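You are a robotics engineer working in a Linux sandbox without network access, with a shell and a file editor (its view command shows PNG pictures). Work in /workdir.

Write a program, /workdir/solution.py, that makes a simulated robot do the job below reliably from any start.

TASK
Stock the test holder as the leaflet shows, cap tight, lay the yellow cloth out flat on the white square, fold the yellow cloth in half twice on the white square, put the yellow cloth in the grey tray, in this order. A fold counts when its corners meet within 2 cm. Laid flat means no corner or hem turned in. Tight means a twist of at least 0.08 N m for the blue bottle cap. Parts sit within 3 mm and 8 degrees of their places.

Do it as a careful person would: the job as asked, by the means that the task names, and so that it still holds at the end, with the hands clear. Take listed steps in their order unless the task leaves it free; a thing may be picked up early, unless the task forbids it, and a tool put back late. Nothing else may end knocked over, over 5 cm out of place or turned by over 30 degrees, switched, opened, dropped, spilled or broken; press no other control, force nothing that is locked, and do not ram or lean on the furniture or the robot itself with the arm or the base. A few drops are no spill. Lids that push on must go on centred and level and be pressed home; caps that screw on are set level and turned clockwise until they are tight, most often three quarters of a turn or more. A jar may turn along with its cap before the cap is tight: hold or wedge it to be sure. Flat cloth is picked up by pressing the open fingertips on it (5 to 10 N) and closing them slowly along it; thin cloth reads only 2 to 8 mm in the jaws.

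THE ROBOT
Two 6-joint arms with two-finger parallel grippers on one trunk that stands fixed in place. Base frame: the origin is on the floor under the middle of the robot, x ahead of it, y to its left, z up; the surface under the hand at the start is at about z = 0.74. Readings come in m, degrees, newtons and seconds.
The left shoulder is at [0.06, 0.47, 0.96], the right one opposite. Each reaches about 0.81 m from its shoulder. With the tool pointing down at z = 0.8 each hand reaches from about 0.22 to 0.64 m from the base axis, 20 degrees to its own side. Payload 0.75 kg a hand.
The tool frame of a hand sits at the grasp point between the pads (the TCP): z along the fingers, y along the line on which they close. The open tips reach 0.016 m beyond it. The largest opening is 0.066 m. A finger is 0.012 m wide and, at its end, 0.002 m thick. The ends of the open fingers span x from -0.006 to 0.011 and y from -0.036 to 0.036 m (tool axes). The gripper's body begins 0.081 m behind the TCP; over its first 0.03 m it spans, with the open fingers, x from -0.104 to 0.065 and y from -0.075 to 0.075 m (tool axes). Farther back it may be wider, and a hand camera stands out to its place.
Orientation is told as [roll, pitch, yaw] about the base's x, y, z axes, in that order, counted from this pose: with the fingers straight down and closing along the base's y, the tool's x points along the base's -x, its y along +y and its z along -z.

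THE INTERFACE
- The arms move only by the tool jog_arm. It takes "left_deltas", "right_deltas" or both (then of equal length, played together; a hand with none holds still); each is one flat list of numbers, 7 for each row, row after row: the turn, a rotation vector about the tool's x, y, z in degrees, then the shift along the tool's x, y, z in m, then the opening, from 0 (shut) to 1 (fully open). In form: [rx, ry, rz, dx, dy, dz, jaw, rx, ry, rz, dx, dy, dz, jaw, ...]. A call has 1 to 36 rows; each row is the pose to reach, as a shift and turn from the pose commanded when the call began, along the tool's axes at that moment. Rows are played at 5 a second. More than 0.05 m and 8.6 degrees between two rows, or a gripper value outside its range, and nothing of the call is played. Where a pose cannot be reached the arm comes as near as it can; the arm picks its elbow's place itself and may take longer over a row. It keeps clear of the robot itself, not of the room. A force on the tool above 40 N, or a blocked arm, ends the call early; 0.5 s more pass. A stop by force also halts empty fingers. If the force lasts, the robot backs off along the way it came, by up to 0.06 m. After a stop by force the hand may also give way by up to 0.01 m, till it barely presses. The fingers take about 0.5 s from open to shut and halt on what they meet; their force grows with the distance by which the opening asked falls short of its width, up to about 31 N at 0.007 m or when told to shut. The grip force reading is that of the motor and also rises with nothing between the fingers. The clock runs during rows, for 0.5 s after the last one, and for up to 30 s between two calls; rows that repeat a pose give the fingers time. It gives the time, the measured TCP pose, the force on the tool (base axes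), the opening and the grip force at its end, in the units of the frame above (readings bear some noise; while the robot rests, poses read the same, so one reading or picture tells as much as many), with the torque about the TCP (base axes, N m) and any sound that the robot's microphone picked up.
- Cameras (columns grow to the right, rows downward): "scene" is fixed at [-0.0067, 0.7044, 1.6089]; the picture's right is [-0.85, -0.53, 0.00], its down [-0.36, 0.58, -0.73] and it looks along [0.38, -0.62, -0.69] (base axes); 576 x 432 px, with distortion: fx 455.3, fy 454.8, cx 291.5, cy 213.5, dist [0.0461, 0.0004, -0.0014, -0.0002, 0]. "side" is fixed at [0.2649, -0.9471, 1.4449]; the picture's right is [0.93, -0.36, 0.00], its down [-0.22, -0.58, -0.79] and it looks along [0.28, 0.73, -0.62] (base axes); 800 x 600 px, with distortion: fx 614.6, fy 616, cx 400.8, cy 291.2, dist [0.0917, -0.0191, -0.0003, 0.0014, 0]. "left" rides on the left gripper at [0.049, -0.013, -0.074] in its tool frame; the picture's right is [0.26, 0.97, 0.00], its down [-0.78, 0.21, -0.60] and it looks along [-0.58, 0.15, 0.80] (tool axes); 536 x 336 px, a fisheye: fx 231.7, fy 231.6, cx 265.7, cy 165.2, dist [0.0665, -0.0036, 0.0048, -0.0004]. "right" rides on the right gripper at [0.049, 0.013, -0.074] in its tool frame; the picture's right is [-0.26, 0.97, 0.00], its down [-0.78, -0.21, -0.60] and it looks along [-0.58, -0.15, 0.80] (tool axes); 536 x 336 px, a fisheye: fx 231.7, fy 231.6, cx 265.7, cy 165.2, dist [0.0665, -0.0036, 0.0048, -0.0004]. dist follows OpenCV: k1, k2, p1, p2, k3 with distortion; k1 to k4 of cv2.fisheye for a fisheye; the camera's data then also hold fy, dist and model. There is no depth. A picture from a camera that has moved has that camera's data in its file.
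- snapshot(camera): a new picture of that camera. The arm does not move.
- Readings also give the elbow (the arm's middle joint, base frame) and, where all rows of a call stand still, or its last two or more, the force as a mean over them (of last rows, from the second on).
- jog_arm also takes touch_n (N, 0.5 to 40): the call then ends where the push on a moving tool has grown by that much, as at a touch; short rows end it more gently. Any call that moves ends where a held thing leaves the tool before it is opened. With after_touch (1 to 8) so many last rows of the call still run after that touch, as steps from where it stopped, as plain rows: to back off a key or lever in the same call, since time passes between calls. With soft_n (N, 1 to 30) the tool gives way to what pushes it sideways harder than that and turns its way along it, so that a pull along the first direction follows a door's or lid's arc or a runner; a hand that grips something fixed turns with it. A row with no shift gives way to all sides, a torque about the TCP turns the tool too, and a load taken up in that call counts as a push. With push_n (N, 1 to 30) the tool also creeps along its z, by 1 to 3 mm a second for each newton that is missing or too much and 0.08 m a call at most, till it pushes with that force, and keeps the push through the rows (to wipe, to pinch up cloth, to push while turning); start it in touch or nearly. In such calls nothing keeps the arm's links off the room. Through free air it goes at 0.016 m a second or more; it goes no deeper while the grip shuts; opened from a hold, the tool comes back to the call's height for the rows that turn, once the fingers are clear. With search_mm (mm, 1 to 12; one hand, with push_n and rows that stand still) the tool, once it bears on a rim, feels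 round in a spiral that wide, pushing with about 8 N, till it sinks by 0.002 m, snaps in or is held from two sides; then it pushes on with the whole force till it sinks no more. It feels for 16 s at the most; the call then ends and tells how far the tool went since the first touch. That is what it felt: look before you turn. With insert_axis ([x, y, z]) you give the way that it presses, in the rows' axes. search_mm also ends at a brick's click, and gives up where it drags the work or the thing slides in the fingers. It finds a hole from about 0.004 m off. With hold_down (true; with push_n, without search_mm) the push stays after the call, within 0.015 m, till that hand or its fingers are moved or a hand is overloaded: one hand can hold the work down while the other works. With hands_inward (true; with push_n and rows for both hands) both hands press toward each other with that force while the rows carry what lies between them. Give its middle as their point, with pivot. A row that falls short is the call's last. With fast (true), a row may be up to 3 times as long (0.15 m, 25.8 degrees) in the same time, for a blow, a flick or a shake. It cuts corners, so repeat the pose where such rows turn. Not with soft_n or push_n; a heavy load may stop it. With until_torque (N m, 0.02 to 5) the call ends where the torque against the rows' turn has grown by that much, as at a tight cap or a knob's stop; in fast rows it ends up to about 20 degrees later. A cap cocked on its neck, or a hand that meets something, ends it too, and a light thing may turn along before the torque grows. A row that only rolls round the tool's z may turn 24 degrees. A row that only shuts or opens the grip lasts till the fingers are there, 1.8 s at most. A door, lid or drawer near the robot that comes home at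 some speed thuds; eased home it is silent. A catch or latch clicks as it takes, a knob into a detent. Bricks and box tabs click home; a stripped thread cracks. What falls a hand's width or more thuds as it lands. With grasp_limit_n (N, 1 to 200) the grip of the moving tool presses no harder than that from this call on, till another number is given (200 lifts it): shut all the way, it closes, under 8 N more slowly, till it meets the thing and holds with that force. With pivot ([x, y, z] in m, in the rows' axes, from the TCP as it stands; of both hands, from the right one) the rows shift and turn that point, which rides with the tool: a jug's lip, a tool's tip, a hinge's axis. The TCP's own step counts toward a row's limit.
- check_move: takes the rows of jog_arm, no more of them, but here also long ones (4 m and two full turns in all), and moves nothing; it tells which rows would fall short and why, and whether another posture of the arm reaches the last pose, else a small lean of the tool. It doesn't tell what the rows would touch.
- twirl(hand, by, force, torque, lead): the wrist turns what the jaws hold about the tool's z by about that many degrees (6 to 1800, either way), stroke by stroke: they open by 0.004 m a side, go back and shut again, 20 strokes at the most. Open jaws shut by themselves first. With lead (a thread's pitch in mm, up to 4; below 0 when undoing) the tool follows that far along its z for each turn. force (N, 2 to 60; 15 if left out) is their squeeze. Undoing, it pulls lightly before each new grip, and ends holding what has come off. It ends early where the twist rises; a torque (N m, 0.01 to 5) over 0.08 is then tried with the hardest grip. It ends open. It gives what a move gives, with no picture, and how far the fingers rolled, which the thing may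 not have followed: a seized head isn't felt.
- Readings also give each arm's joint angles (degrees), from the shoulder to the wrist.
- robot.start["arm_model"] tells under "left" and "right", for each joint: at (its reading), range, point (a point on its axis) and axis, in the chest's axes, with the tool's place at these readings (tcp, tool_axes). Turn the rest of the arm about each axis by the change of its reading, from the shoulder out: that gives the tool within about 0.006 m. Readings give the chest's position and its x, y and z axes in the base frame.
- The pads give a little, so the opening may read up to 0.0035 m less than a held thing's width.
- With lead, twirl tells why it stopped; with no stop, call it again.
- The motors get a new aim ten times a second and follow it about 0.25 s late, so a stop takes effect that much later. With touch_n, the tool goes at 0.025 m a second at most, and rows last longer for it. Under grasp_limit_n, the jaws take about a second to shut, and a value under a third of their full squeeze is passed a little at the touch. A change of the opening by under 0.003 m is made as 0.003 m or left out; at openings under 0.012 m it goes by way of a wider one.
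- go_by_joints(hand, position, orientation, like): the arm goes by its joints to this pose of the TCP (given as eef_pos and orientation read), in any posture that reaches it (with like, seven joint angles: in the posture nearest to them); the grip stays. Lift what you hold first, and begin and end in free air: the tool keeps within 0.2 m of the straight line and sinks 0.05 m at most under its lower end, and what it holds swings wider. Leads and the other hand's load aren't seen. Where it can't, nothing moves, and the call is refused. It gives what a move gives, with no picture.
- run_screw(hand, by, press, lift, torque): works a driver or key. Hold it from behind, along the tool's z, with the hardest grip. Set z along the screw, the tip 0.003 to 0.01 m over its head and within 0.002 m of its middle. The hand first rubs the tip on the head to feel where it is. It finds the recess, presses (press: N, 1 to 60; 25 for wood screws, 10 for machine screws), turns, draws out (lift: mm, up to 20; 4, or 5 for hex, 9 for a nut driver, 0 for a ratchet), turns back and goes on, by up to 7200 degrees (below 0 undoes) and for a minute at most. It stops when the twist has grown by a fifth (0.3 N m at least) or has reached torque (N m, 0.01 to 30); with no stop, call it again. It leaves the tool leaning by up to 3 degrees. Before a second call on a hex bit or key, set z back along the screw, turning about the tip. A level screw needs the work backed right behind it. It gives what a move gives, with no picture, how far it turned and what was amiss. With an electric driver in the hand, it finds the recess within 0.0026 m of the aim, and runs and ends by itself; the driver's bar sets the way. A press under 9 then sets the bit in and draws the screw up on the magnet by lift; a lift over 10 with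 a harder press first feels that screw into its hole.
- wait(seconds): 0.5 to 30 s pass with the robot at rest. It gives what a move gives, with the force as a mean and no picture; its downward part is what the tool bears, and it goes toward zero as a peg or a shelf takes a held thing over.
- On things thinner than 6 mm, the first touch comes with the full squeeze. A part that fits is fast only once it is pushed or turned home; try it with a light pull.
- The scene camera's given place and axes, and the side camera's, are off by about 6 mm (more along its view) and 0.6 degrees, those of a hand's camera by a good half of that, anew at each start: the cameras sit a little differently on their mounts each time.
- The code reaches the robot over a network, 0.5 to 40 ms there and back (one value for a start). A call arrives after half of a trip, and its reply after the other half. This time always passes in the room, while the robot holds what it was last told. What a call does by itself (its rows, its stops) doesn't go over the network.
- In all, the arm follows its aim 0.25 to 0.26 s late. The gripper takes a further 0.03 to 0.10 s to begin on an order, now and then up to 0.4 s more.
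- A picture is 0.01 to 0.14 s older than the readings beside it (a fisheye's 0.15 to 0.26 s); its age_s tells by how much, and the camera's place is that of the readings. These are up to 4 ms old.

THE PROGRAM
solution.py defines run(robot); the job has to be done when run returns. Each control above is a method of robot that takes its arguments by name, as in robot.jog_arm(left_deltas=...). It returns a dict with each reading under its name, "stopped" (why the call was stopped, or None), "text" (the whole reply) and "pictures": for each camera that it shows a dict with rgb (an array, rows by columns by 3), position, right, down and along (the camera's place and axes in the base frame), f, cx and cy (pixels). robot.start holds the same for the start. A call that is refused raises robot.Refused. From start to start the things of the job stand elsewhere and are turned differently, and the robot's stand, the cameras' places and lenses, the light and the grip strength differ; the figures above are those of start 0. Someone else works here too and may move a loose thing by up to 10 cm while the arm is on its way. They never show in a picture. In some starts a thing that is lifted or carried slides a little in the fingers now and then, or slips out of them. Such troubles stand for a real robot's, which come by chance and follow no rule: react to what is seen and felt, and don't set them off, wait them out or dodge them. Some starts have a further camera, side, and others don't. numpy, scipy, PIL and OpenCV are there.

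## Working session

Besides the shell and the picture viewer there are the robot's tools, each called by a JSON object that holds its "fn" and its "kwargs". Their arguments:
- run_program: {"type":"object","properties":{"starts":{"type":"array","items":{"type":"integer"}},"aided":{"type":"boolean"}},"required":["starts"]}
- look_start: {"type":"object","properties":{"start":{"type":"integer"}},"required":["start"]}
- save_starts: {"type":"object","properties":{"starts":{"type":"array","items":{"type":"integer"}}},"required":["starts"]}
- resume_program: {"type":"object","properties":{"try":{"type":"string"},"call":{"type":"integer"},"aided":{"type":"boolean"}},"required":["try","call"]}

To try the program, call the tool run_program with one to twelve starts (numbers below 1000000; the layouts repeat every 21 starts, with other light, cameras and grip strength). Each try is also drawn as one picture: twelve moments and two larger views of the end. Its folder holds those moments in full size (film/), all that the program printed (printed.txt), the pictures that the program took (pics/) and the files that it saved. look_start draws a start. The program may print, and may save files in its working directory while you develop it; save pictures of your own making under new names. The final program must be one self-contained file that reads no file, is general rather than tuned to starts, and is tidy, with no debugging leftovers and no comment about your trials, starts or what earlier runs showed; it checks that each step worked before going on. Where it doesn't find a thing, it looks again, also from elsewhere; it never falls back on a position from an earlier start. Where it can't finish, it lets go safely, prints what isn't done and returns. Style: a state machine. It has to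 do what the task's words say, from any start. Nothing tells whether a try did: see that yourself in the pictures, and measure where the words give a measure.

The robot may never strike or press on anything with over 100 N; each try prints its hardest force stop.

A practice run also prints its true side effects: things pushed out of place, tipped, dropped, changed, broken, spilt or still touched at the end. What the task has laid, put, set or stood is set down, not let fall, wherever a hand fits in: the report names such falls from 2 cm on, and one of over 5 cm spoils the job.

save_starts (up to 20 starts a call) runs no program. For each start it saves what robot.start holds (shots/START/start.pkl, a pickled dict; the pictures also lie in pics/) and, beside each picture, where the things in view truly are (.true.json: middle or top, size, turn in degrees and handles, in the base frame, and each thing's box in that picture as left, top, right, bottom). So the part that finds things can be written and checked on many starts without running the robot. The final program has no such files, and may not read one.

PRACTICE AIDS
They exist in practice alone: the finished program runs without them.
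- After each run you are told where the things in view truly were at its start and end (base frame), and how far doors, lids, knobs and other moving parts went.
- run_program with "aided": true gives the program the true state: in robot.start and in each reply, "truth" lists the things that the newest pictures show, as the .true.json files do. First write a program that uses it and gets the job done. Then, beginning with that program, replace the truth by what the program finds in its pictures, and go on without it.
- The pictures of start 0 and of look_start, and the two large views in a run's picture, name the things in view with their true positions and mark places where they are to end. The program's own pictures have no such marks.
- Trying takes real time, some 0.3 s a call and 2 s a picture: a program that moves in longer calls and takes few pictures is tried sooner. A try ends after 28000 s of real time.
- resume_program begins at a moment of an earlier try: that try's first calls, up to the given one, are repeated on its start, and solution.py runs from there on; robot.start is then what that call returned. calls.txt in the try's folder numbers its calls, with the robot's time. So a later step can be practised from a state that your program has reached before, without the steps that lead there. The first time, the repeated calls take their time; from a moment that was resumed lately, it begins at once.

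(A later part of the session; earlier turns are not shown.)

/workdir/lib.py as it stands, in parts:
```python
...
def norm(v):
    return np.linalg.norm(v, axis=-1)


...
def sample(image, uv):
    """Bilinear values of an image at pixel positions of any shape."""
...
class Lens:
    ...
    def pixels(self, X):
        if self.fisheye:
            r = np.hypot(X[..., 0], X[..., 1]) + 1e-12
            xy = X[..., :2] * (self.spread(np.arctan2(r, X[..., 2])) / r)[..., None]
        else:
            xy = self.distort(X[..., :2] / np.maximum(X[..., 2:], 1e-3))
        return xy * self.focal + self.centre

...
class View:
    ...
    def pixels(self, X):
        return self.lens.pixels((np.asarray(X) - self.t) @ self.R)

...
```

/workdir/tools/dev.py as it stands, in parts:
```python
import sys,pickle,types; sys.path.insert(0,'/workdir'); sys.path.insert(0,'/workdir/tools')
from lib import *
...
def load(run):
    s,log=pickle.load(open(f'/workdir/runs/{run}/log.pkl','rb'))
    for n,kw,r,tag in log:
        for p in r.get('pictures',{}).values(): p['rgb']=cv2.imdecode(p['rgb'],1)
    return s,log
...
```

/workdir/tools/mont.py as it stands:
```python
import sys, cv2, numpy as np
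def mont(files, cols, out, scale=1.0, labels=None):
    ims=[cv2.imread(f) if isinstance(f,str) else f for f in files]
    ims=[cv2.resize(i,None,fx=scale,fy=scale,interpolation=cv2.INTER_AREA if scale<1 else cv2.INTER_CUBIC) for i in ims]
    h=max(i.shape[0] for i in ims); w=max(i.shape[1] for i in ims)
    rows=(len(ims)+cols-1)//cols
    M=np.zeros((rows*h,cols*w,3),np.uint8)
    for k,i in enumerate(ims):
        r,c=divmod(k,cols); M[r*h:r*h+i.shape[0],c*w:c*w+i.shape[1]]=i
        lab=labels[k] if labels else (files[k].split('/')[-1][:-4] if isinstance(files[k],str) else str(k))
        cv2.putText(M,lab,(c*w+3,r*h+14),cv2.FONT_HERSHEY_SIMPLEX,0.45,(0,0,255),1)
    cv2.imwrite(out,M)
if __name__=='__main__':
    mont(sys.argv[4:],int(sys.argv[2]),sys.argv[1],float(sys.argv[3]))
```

View /workdir/view/a.png

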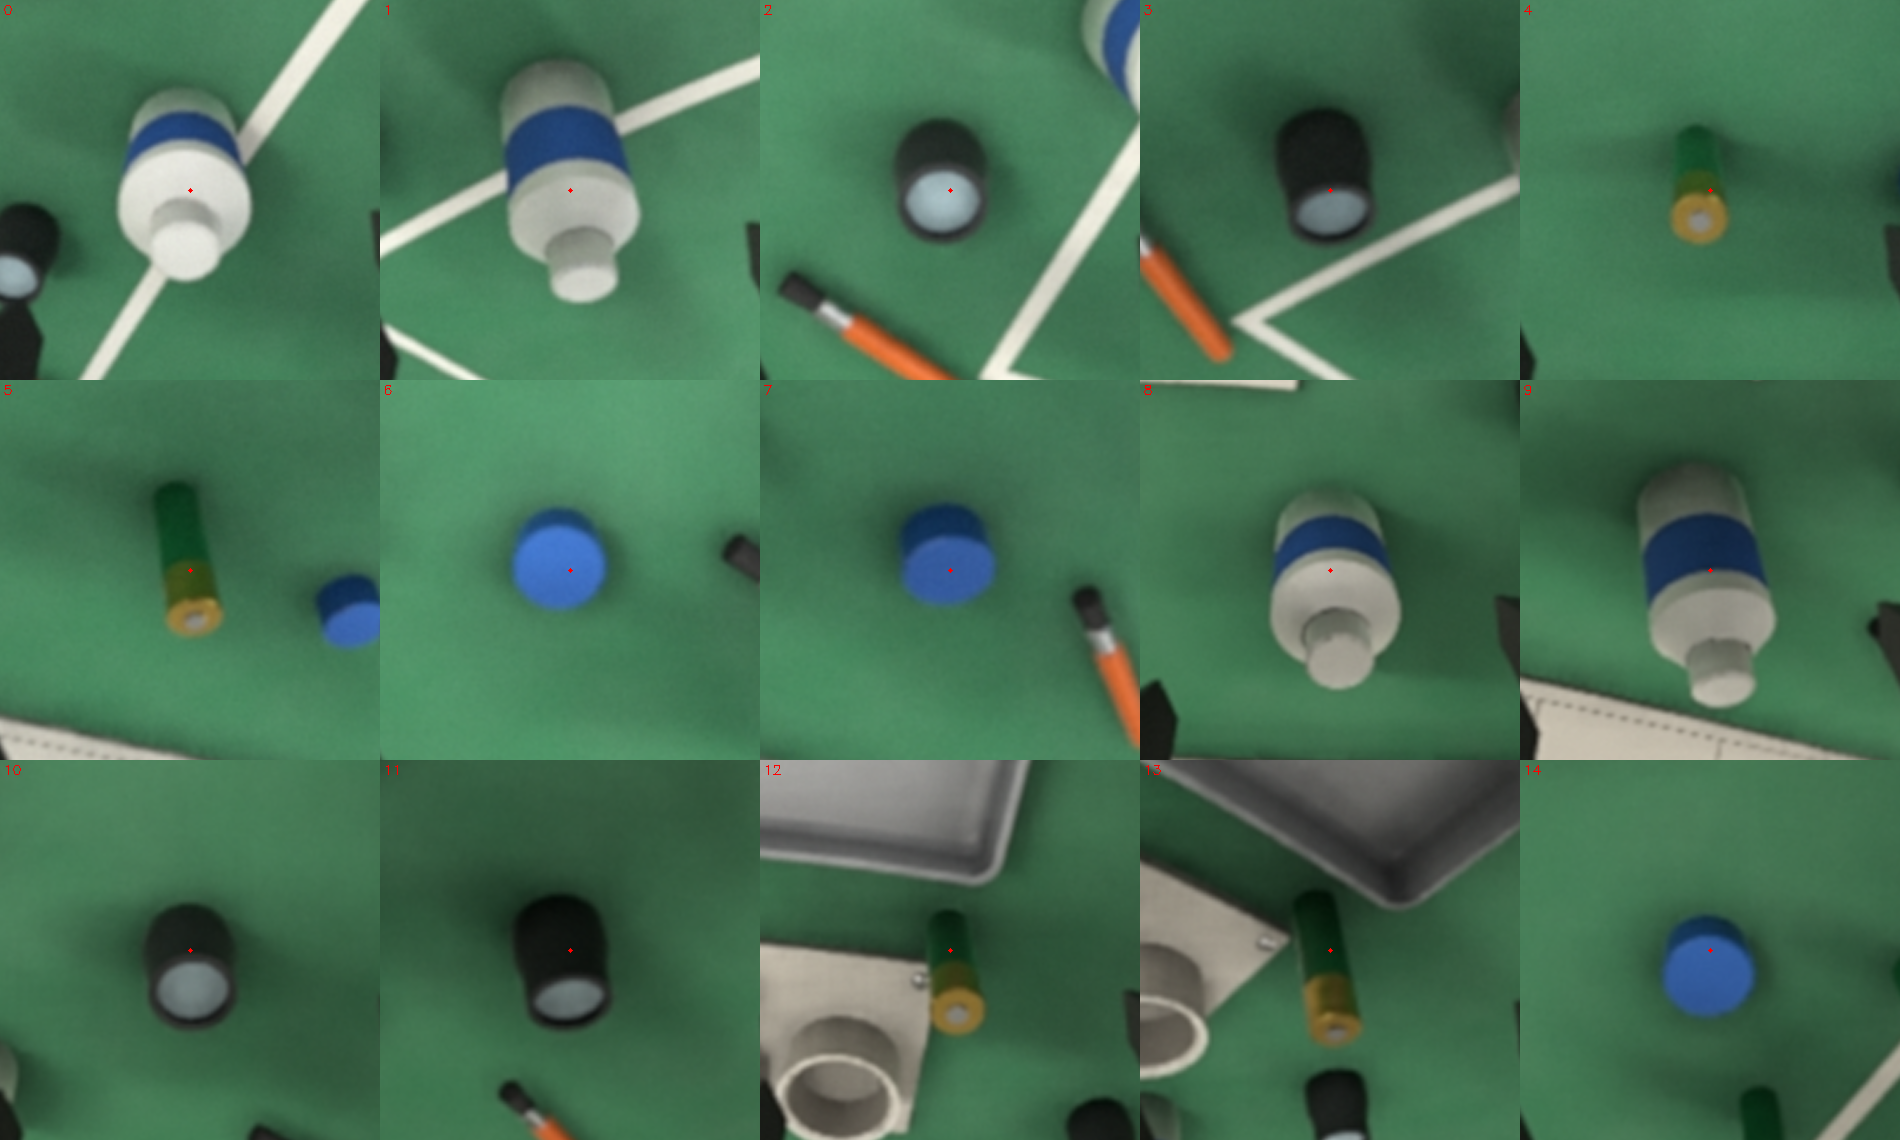

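View /workdir/view/b.png

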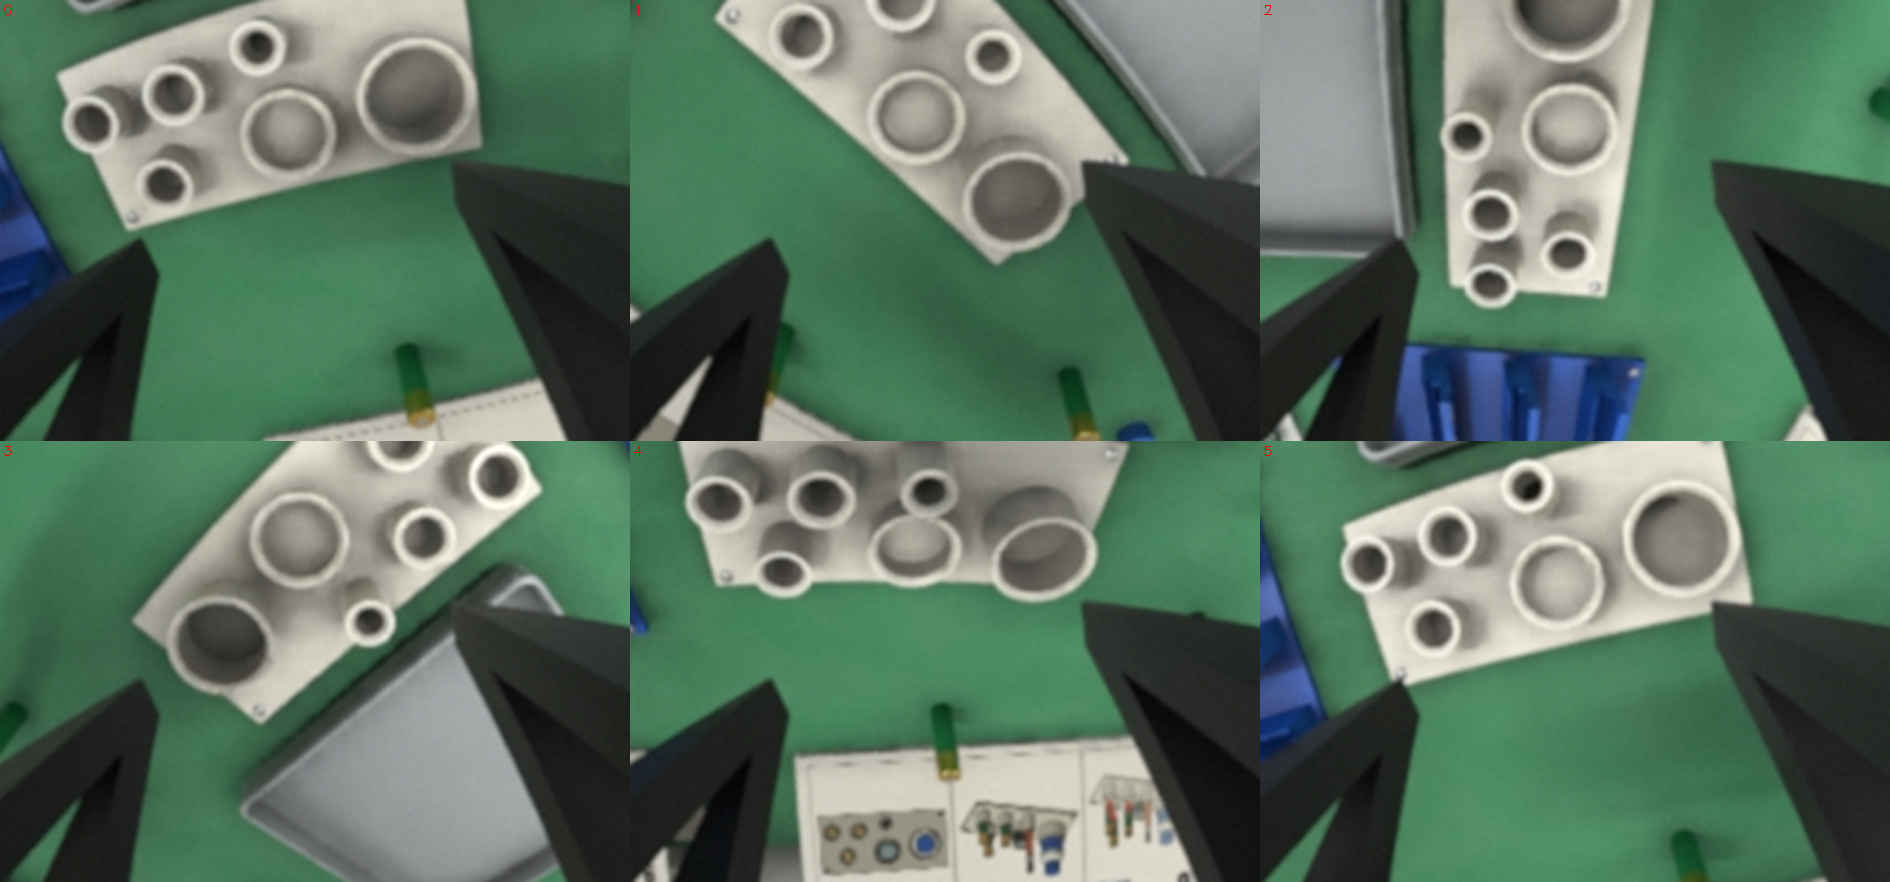

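```bash
cd /workdir; cat > /tmp/t.py <<'E'
import sys; sys.path.insert(0,'/workdir/tools')
from dev import *
s,A,E,M,V=pickle.load(open('runs/006_start3/cal.pkl','rb'))
H=[v for v in V if v.tag=='holder']
ims=[]
for z in (0.744,0.756,0.764,0.772):
    gx,gy=np.meshgrid(np.arange(0.59,0.47,-0.00025),np.arange(-0.34,-0.54,-0.00025),indexing='ij'); G=np.stack([gx,gy,0*gx+z],-1)
    st=np.array([sample(v.rgb,v.pixels(G)) for v in H]).astype(float); w=(st.max(-1)>60)[...,None]
    im=((st*w).sum(0)/np.maximum(w.sum(0),1)).astype(np.uint8)[...,::-1].copy()
    for k in range(0,800,80): cv2.line(im,(k,0),(k,8),(0,0,255)); cv2.putText(im,f'{-0.34-k*0.00025:.2f}',(k,30),0,0.4,(0,0,255))
    for k in range(0,480,80): cv2.line(im,(0,k),(8,k),(0,0,255)); cv2.putText(im,f'{0.59-k*0.00025:.2f}',(10,k),0,0.4,(0,0,255))
    ims.append(im)
mont(ims,2,'view/a.png')
E
python3 /tmp/t.py
```

```text
(no output)
```

View /workdir/view/a.png

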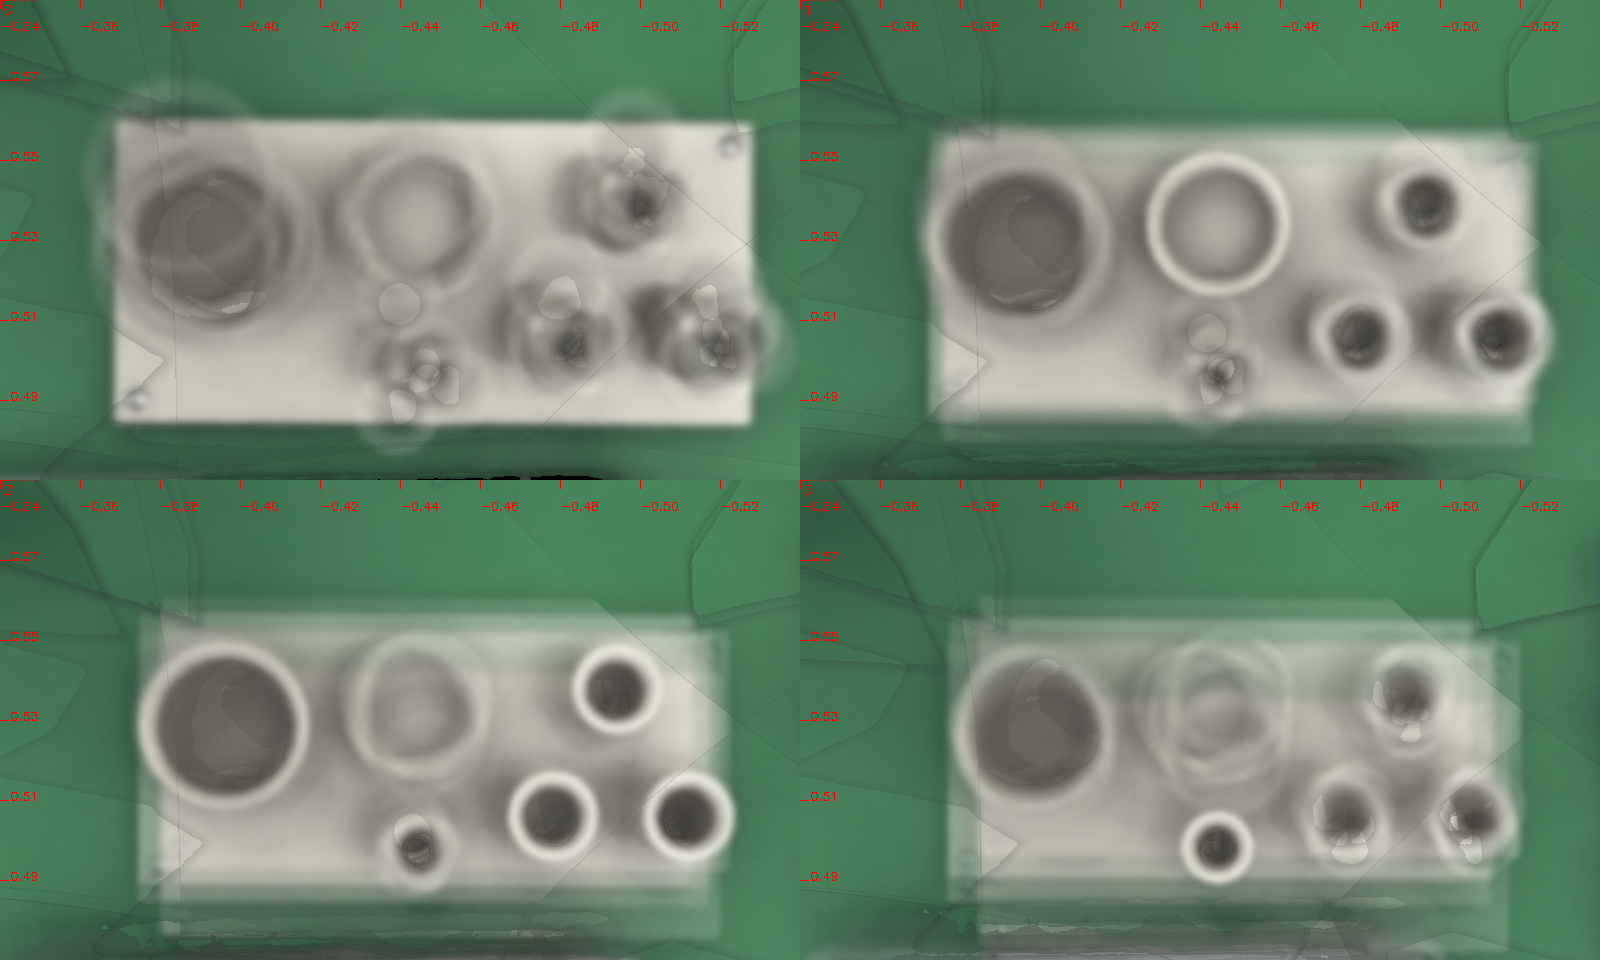

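```bash
cd /workdir; cat > /tmp/t.py <<'E'
import sys,json; sys.path.insert(0,'/workdir/tools')
from dev import *
def balance(rgb):
    p=rgb[::3,::3].reshape(-1,3).astype(np.float32)
    g=p[(p[:,1]>1.25*p[:,0])&(p[:,1]>1.2*p[:,2])&(p[:,1]>45)&(p[:,0]>0.3*p[:,1])]
    m=np.median(g/g[:,1:2],0)*np.median(g[:,1]); return rgb*(np.array([68,128,84])/m).astype(np.float32),m
out=[]
C={n:np.full((600,600,3),128,np.uint8) for n in ('cell','bottle','loupe','cap','brush','cloth')}
for run in ['006_start21','006_start3','006_start26','006_start7','006_start31','006_start37']:
    s,A,E,M,V=pickle.load(open(f'runs/{run}/cal.pkl','rb'))
    print(run,[balance(v.rgb)[1].round() for v in V[:3]+V[-2:]])
    for v in V[2:]:
        im,_=balance(v.rgb)
        for t in s['truth']:
            n=t['name'].split()[-1]
            if n not in C or norm(np.array(t['centre'])-v.t)>0.3: continue
            u=v.pixels(t['centre']); r=int(0.04/norm(np.array(t['centre'])-v.t)*231)
            if not(r<u[0]<536-r and r<u[1]<336-r): continue
            x,y=u.astype(int); P=im[y-r:y+r,x-r:x+r].reshape(-1,3)
            f=np.log((P[:,[0,2]]+8)/(P[:,1:2]+8)); ij=np.clip((f*200+300).astype(int),0,599)
            C[n][599-ij[:,1],ij[:,0]]=np.clip(P[:,::-1],0,255)
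for c in C.values():
    for k in range(0,600,100): cv2.line(c,(k,0),(k,600),(200,200,200)); cv2.line(c,(0,k),(600,k),(200,200,200)); cv2.putText(c,f'{(k-300)/200}',(k,595),0,.4,(255,255,255)); cv2.putText(c,f'{(300-k)/200}',(0,k),0,.4,(255,255,255))
mont(list(C.values()),3,'view/a.png',labels=list(C))
E
python3 /tmp/t.py
```

```text
006_start21 [array([ 78., 130.,  92.], dtype=float32), array([ 69., 119.,  83.], dtype=float32), array([ 83., 137.,  97.], dtype=float32), array([ 77., 129.,  90.], dtype=float32), array([ 82., 136.,  96.], dtype=float32)]
006_start3 [array([ 58., 100.,  69.], dtype=float32), array([ 52., 100.,  75.], dtype=float32), array([ 76., 134.,  97.], dtype=float32), array([ 77., 136.,  98.], dtype=float32), array([ 74., 132.,  95.], dtype=float32)]
006_start26 [array([ 57., 100.,  73.], dtype=float32), array([ 60., 109.,  78.], dtype=float32), array([54., 99., 72.], dtype=float32), array([48., 88., 64.], dtype=float32), array([53., 97., 70.], dtype=float32)]
006_start7 [array([ 74., 124.,  89.], dtype=float32), array([ 65., 113.,  80.], dtype=float32), array([ 80., 138., 102.], dtype=float32), array([ 80., 140., 102.], dtype=float32), array([ 77., 135.,  99.], dtype=float32)]
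006_start31 [array([ 72., 125.,  87.], dtype=float32), array([54., 92., 62.], dtype=float32), array([ 67., 117.,  82.], dtype=float32), array([ 65., 114.,  79.], dtype=float32), array([ 61., 107.,  74.], dtype=float32)]
006_start37 [array([ 63., 113.,  84.], dtype=float32), array([ 67., 115.,  87.], dtype=float32), array([ 83., 154., 118.], dtype=float32), array([ 71., 135., 102.], dtype=float32), array([ 72., 137., 104.], dtype=float32)]
```

View /workdir/view/a.png

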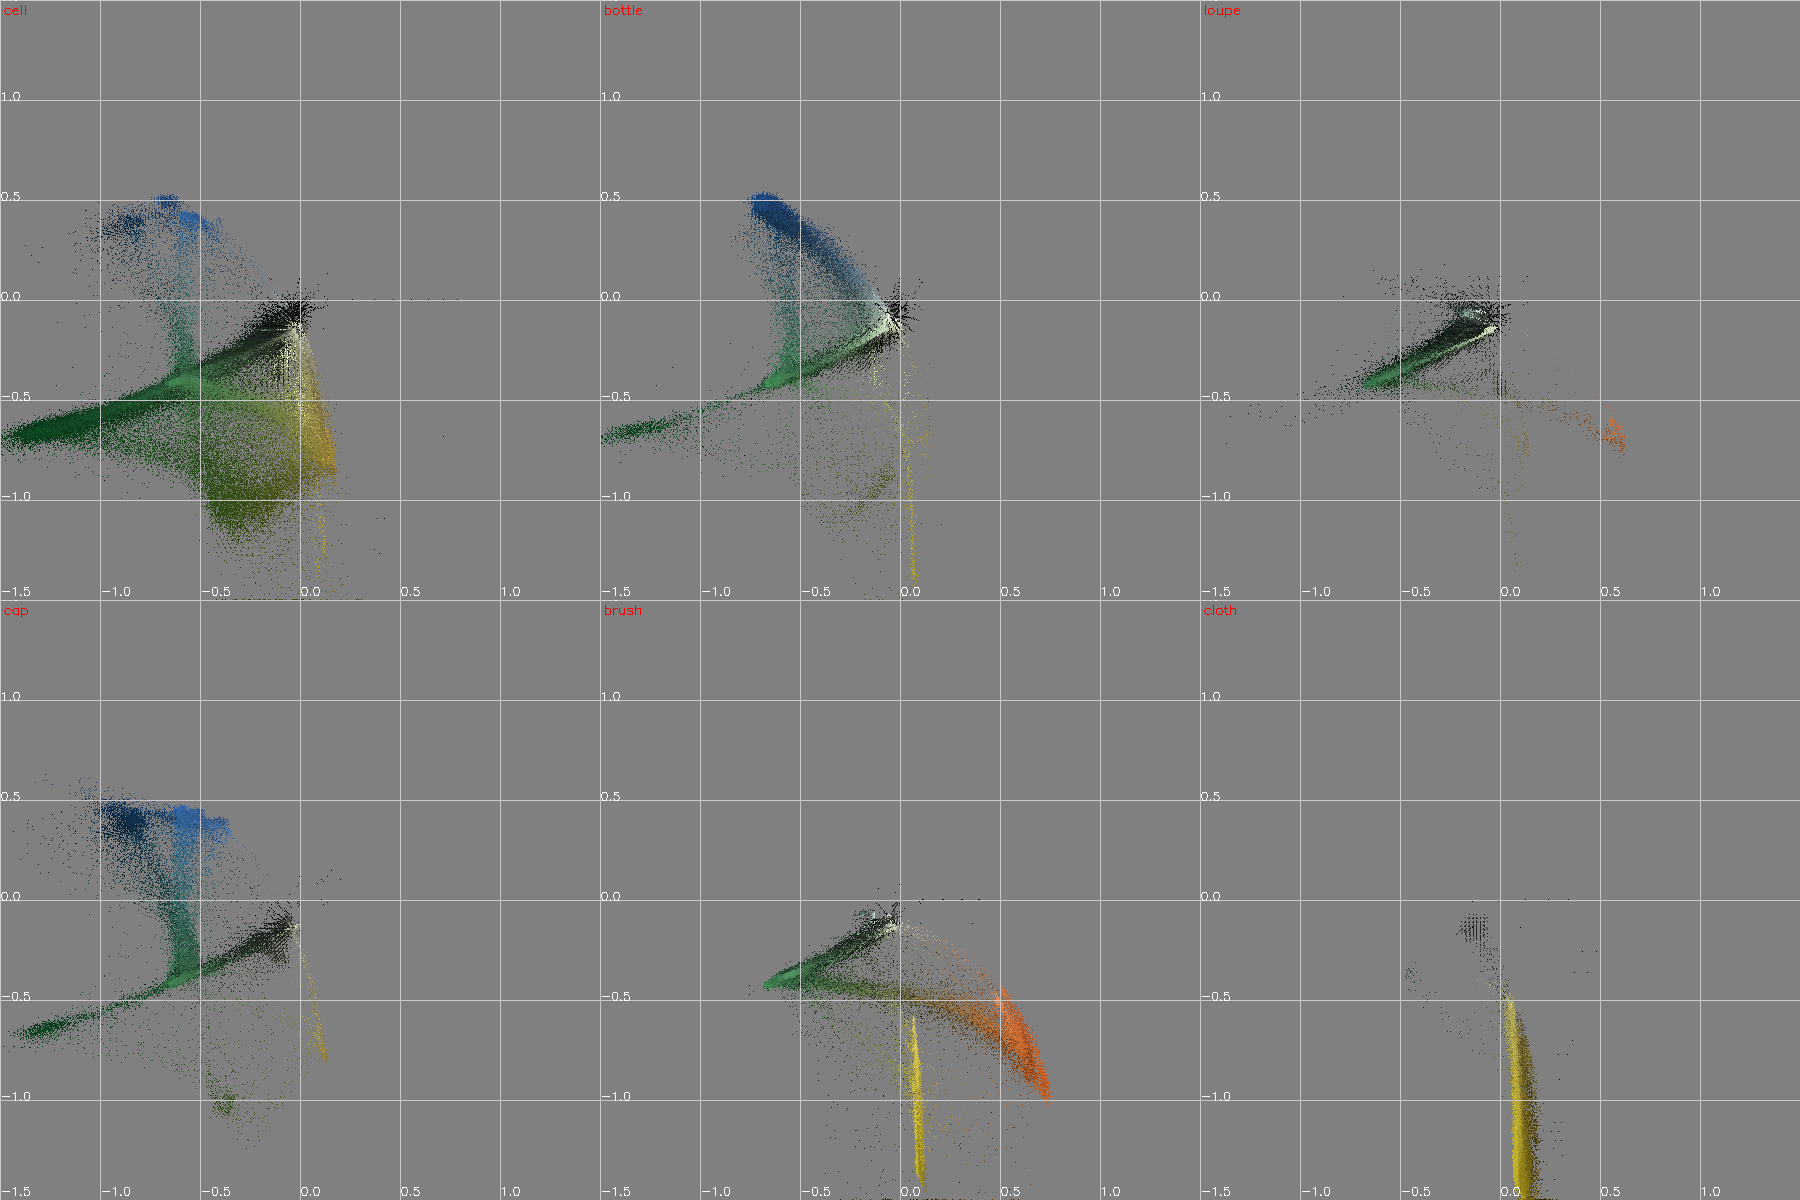

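```bash
cd /workdir && ls -la . src exp tools runs && cat src/a_geometry.py
```

```text
.:
total 104
drwxr-xr-x 10 agent agent  4096 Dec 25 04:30 .
drwxr-xr-x 22 root  root   4096 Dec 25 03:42 ..
drwxr-xr-x  2 agent agent  4096 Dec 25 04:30 exp
-rw-r--r--  1 agent agent 24855 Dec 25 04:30 lib.py
drwxr-xr-x  2 agent agent  4096 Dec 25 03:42 pics
drwxr-xr-x 12 agent agent  4096 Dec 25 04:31 runs
drwxr-xr-x 42 agent agent  4096 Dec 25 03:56 shots
-rw-r--r--  1 agent agent 28954 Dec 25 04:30 solution.py
drwxr-xr-x  2 agent agent  4096 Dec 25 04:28 src
drwxr-xr-x  3 agent agent  4096 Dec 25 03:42 start0
drwxr-xr-x  2 agent agent  4096 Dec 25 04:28 tools
drwxr-xr-x  2 agent agent  4096 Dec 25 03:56 view

exp:
total 16
drwxr-xr-x  2 agent agent 4096 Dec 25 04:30 .
drwxr-xr-x 10 agent agent 4096 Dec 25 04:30 ..
-rw-r--r--  1 agent agent 3034 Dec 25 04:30 e1.py
-rw-r--r--  1 agent agent 1064 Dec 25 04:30 rec.py

runs:
total 48
drwxr-xr-x 12 agent agent 4096 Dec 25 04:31 .
drwxr-xr-x 10 agent agent 4096 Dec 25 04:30 ..
drwxr-xr-x  4 agent agent 4096 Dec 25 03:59 003_start0
drwxr-xr-x  4 agent agent 4096 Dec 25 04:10 004_start0
drwxr-xr-x  4 agent agent 4096 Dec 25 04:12 004_start4
drwxr-xr-x  4 agent agent 4096 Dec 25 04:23 005_start2
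drwxr-xr-x  4 agent agent 4096 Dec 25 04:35 006_start21
drwxr-xr-x  4 agent agent 4096 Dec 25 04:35 006_start26
drwxr-xr-x  4 agent agent 4096 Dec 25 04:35 006_start3
drwxr-xr-x  4 agent agent 4096 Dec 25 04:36 006_start31
drwxr-xr-x  4 agent agent 4096 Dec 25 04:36 006_start37
drwxr-xr-x  4 agent agent 4096 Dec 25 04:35 006_start7

src:
total 40
drwxr-xr-x  2 agent agent  4096 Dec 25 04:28 .
drwxr-xr-x 10 agent agent  4096 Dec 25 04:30 ..
-rw-r--r--  1 agent agent  4505 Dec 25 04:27 a_geometry.py
-rw-r--r--  1 agent agent 10654 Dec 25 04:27 b_arm.py
-rw-r--r--  1 agent agent  9696 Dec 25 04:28 c_views.py

tools:
total 44
drwxr-xr-x  2 agent agent 4096 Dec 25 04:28 .
drwxr-xr-x 10 agent agent 4096 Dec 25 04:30 ..
-rw-r--r--  1 agent agent  315 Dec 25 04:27 build.py
-rw-r--r--  1 agent agent 1558 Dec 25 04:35 dev.py
-rw-r--r--  1 agent agent 2332 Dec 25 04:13 fitkin.py
-rw-r--r--  1 agent agent 1671 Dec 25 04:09 geo.py
-rw-r--r--  1 agent agent 1488 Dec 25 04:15 kin.py
-rw-r--r--  1 agent agent  825 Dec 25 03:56 mont.py
-rw-r--r--  1 agent agent  922 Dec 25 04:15 plot.py
-rw-r--r--  1 agent agent 4375 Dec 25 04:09 sfm.py
import itertools
import time

import cv2
import numpy as np
from scipy import ndimage, optimize, sparse

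cv2.setNumThreads(1)

HANDS = ("left", "right")
UP = np.array([0.0, 0.0, 1.0])
TOOL_DOWN = np.diag([-1.0, 1.0, -1.0])


class Failed(Exception):
    """A step that did not work out."""


# ---------------------------------------------------------------- geometry

def norm(v):
    return np.linalg.norm(v, axis=-1)


def unit(v):
    v = np.asarray(v, float)
    return v / (norm(v)[..., None] + 1e-12)


def skew(v):
    x, y, z = np.moveaxis(np.asarray(v, float), -1, 0)
    o = np.zeros_like(x)
    return np.stack([np.stack([o, -z, y], -1), np.stack([z, o, -x], -1), np.stack([-y, x, o], -1)], -2)


def rotation(vector):
    return cv2.Rodrigues(np.asarray(vector, float).reshape(3, 1))[0]


def turn_of(R):
    """The rotation vector of a rotation matrix."""
    v = np.array([R[2, 1] - R[1, 2], R[0, 2] - R[2, 0], R[1, 0] - R[0, 1]]) / 2
    s, c = norm(v), (np.trace(R) - 1) / 2
    if c < -0.99:
        return cv2.Rodrigues(R)[0].ravel()
    return v * (np.arctan2(s, c) / s if s > 1e-12 else 1.0)


def about(axis, degrees):
    return rotation(np.eye(3)["xyz".index(axis)] * np.radians(degrees))


def nearest_rotation(M):
    u, _, vt = np.linalg.svd(M)
    return u @ vt


def tool_axes(heading, lean=0.0, roll=0.0):
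    """Fingers down, leaning out by `lean` toward `heading`, rolled about themselves (degrees)."""
    return about("z", heading) @ about("y", -lean) @ about("z", roll) @ TOOL_DOWN


def from_angles(angles):
    return about("z", angles[2]) @ about("y", angles[1]) @ about("x", angles[0]) @ TOOL_DOWN


def to_angles(R):
    M = R @ TOOL_DOWN
    return np.degrees([np.arctan2(M[2, 1], M[2, 2]), -np.arcsin(np.clip(M[2, 0], -1, 1)), np.arctan2(M[1, 0], M[0, 0])])


def heading_of(v):
    return float(np.degrees(np.arctan2(v[1], v[0])))


def toward(heading):
    return np.array([np.cos(np.radians(heading)), np.sin(np.radians(heading)), 0.0])


def wrap(degrees):
    return (degrees + 180) % 360 - 180


def angle_between(a, b):
    return float(np.degrees(np.arccos(np.clip(unit(a) @ unit(b), -1, 1))))


def at_height(xy, z):
    xy = np.asarray(xy, float)[..., :2]
    return np.concatenate([xy, np.broadcast_to(z, xy.shape[:-1])[..., None]], -1)


def sample(image, uv):
    """Bilinear values of an image at pixel positions of any shape."""
    flat = np.nan_to_num(np.asarray(uv, np.float32).reshape(-1, 2), nan=-9.0)
    count = len(flat)
    grid = np.resize(flat, (count // 1000 + 1, 1000, 2)) if count else np.zeros((1, 1, 2), np.float32)
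    values = cv2.remap(image, grid, None, cv2.INTER_LINEAR, borderMode=cv2.BORDER_CONSTANT, borderValue=0)
    return values.reshape((-1,) + image.shape[2:])[:count].reshape(np.shape(uv)[:-1] + image.shape[2:])


class Lens:
    """Maps between directions in a camera's own axes and its pixels."""

    def __init__(self, picture):
        self.focal = np.array([picture["f"], picture.get("fy", picture["f"])])
        self.centre = np.array([picture["cx"], picture["cy"]])
        self.k = np.r_[picture.get("dist", []), np.zeros(5)][:5]
        self.fisheye = picture.get("model") == "fisheye"

    def distort(self, xy):
        k, (x, y) = self.k, np.moveaxis(xy, -1, 0)
        r2 = np.minimum(x * x + y * y, 2.0)
        s = 1 + r2 * (k[0] + r2 * (k[1] + r2 * k[4]))
        return np.stack([x * s + 2 * k[2] * x * y + k[3] * (r2 + 2 * x * x),
                         y * s + k[2] * (r2 + 2 * y * y) + 2 * k[3] * x * y], -1)

    def spread(self, angle):
        k, a2 = self.k, np.minimum(angle * angle, 2.5)
        return angle * (1 + a2 * (k[0] + a2 * (k[1] + a2 * (k[2] + a2 * k[3]))))

    def pixels(self, X):
        if self.fisheye:
            r = np.hypot(X[..., 0], X[..., 1]) + 1e-12
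            xy = X[..., :2] * (self.spread(np.arctan2(r, X[..., 2])) / r)[..., None]
        else:
            xy = self.distort(X[..., :2] / np.maximum(X[..., 2:], 1e-3))
        return xy * self.focal + self.centre

    def directions(self, uv):
        xy = (np.asarray(uv, float) - self.centre) / self.focal
        if self.fisheye:
            r, angles = norm(xy) + 1e-12, np.linspace(0, 1.6, 800)
            angle = np.interp(r, self.spread(angles), angles)
            return np.concatenate([xy * (np.sin(angle) / r)[..., None], np.cos(angle)[..., None]], -1)
        ideal = xy.copy()
        for _ in range(8):
            ideal += xy - self.distort(ideal)
        return unit(at_height(ideal, 1.0))
```

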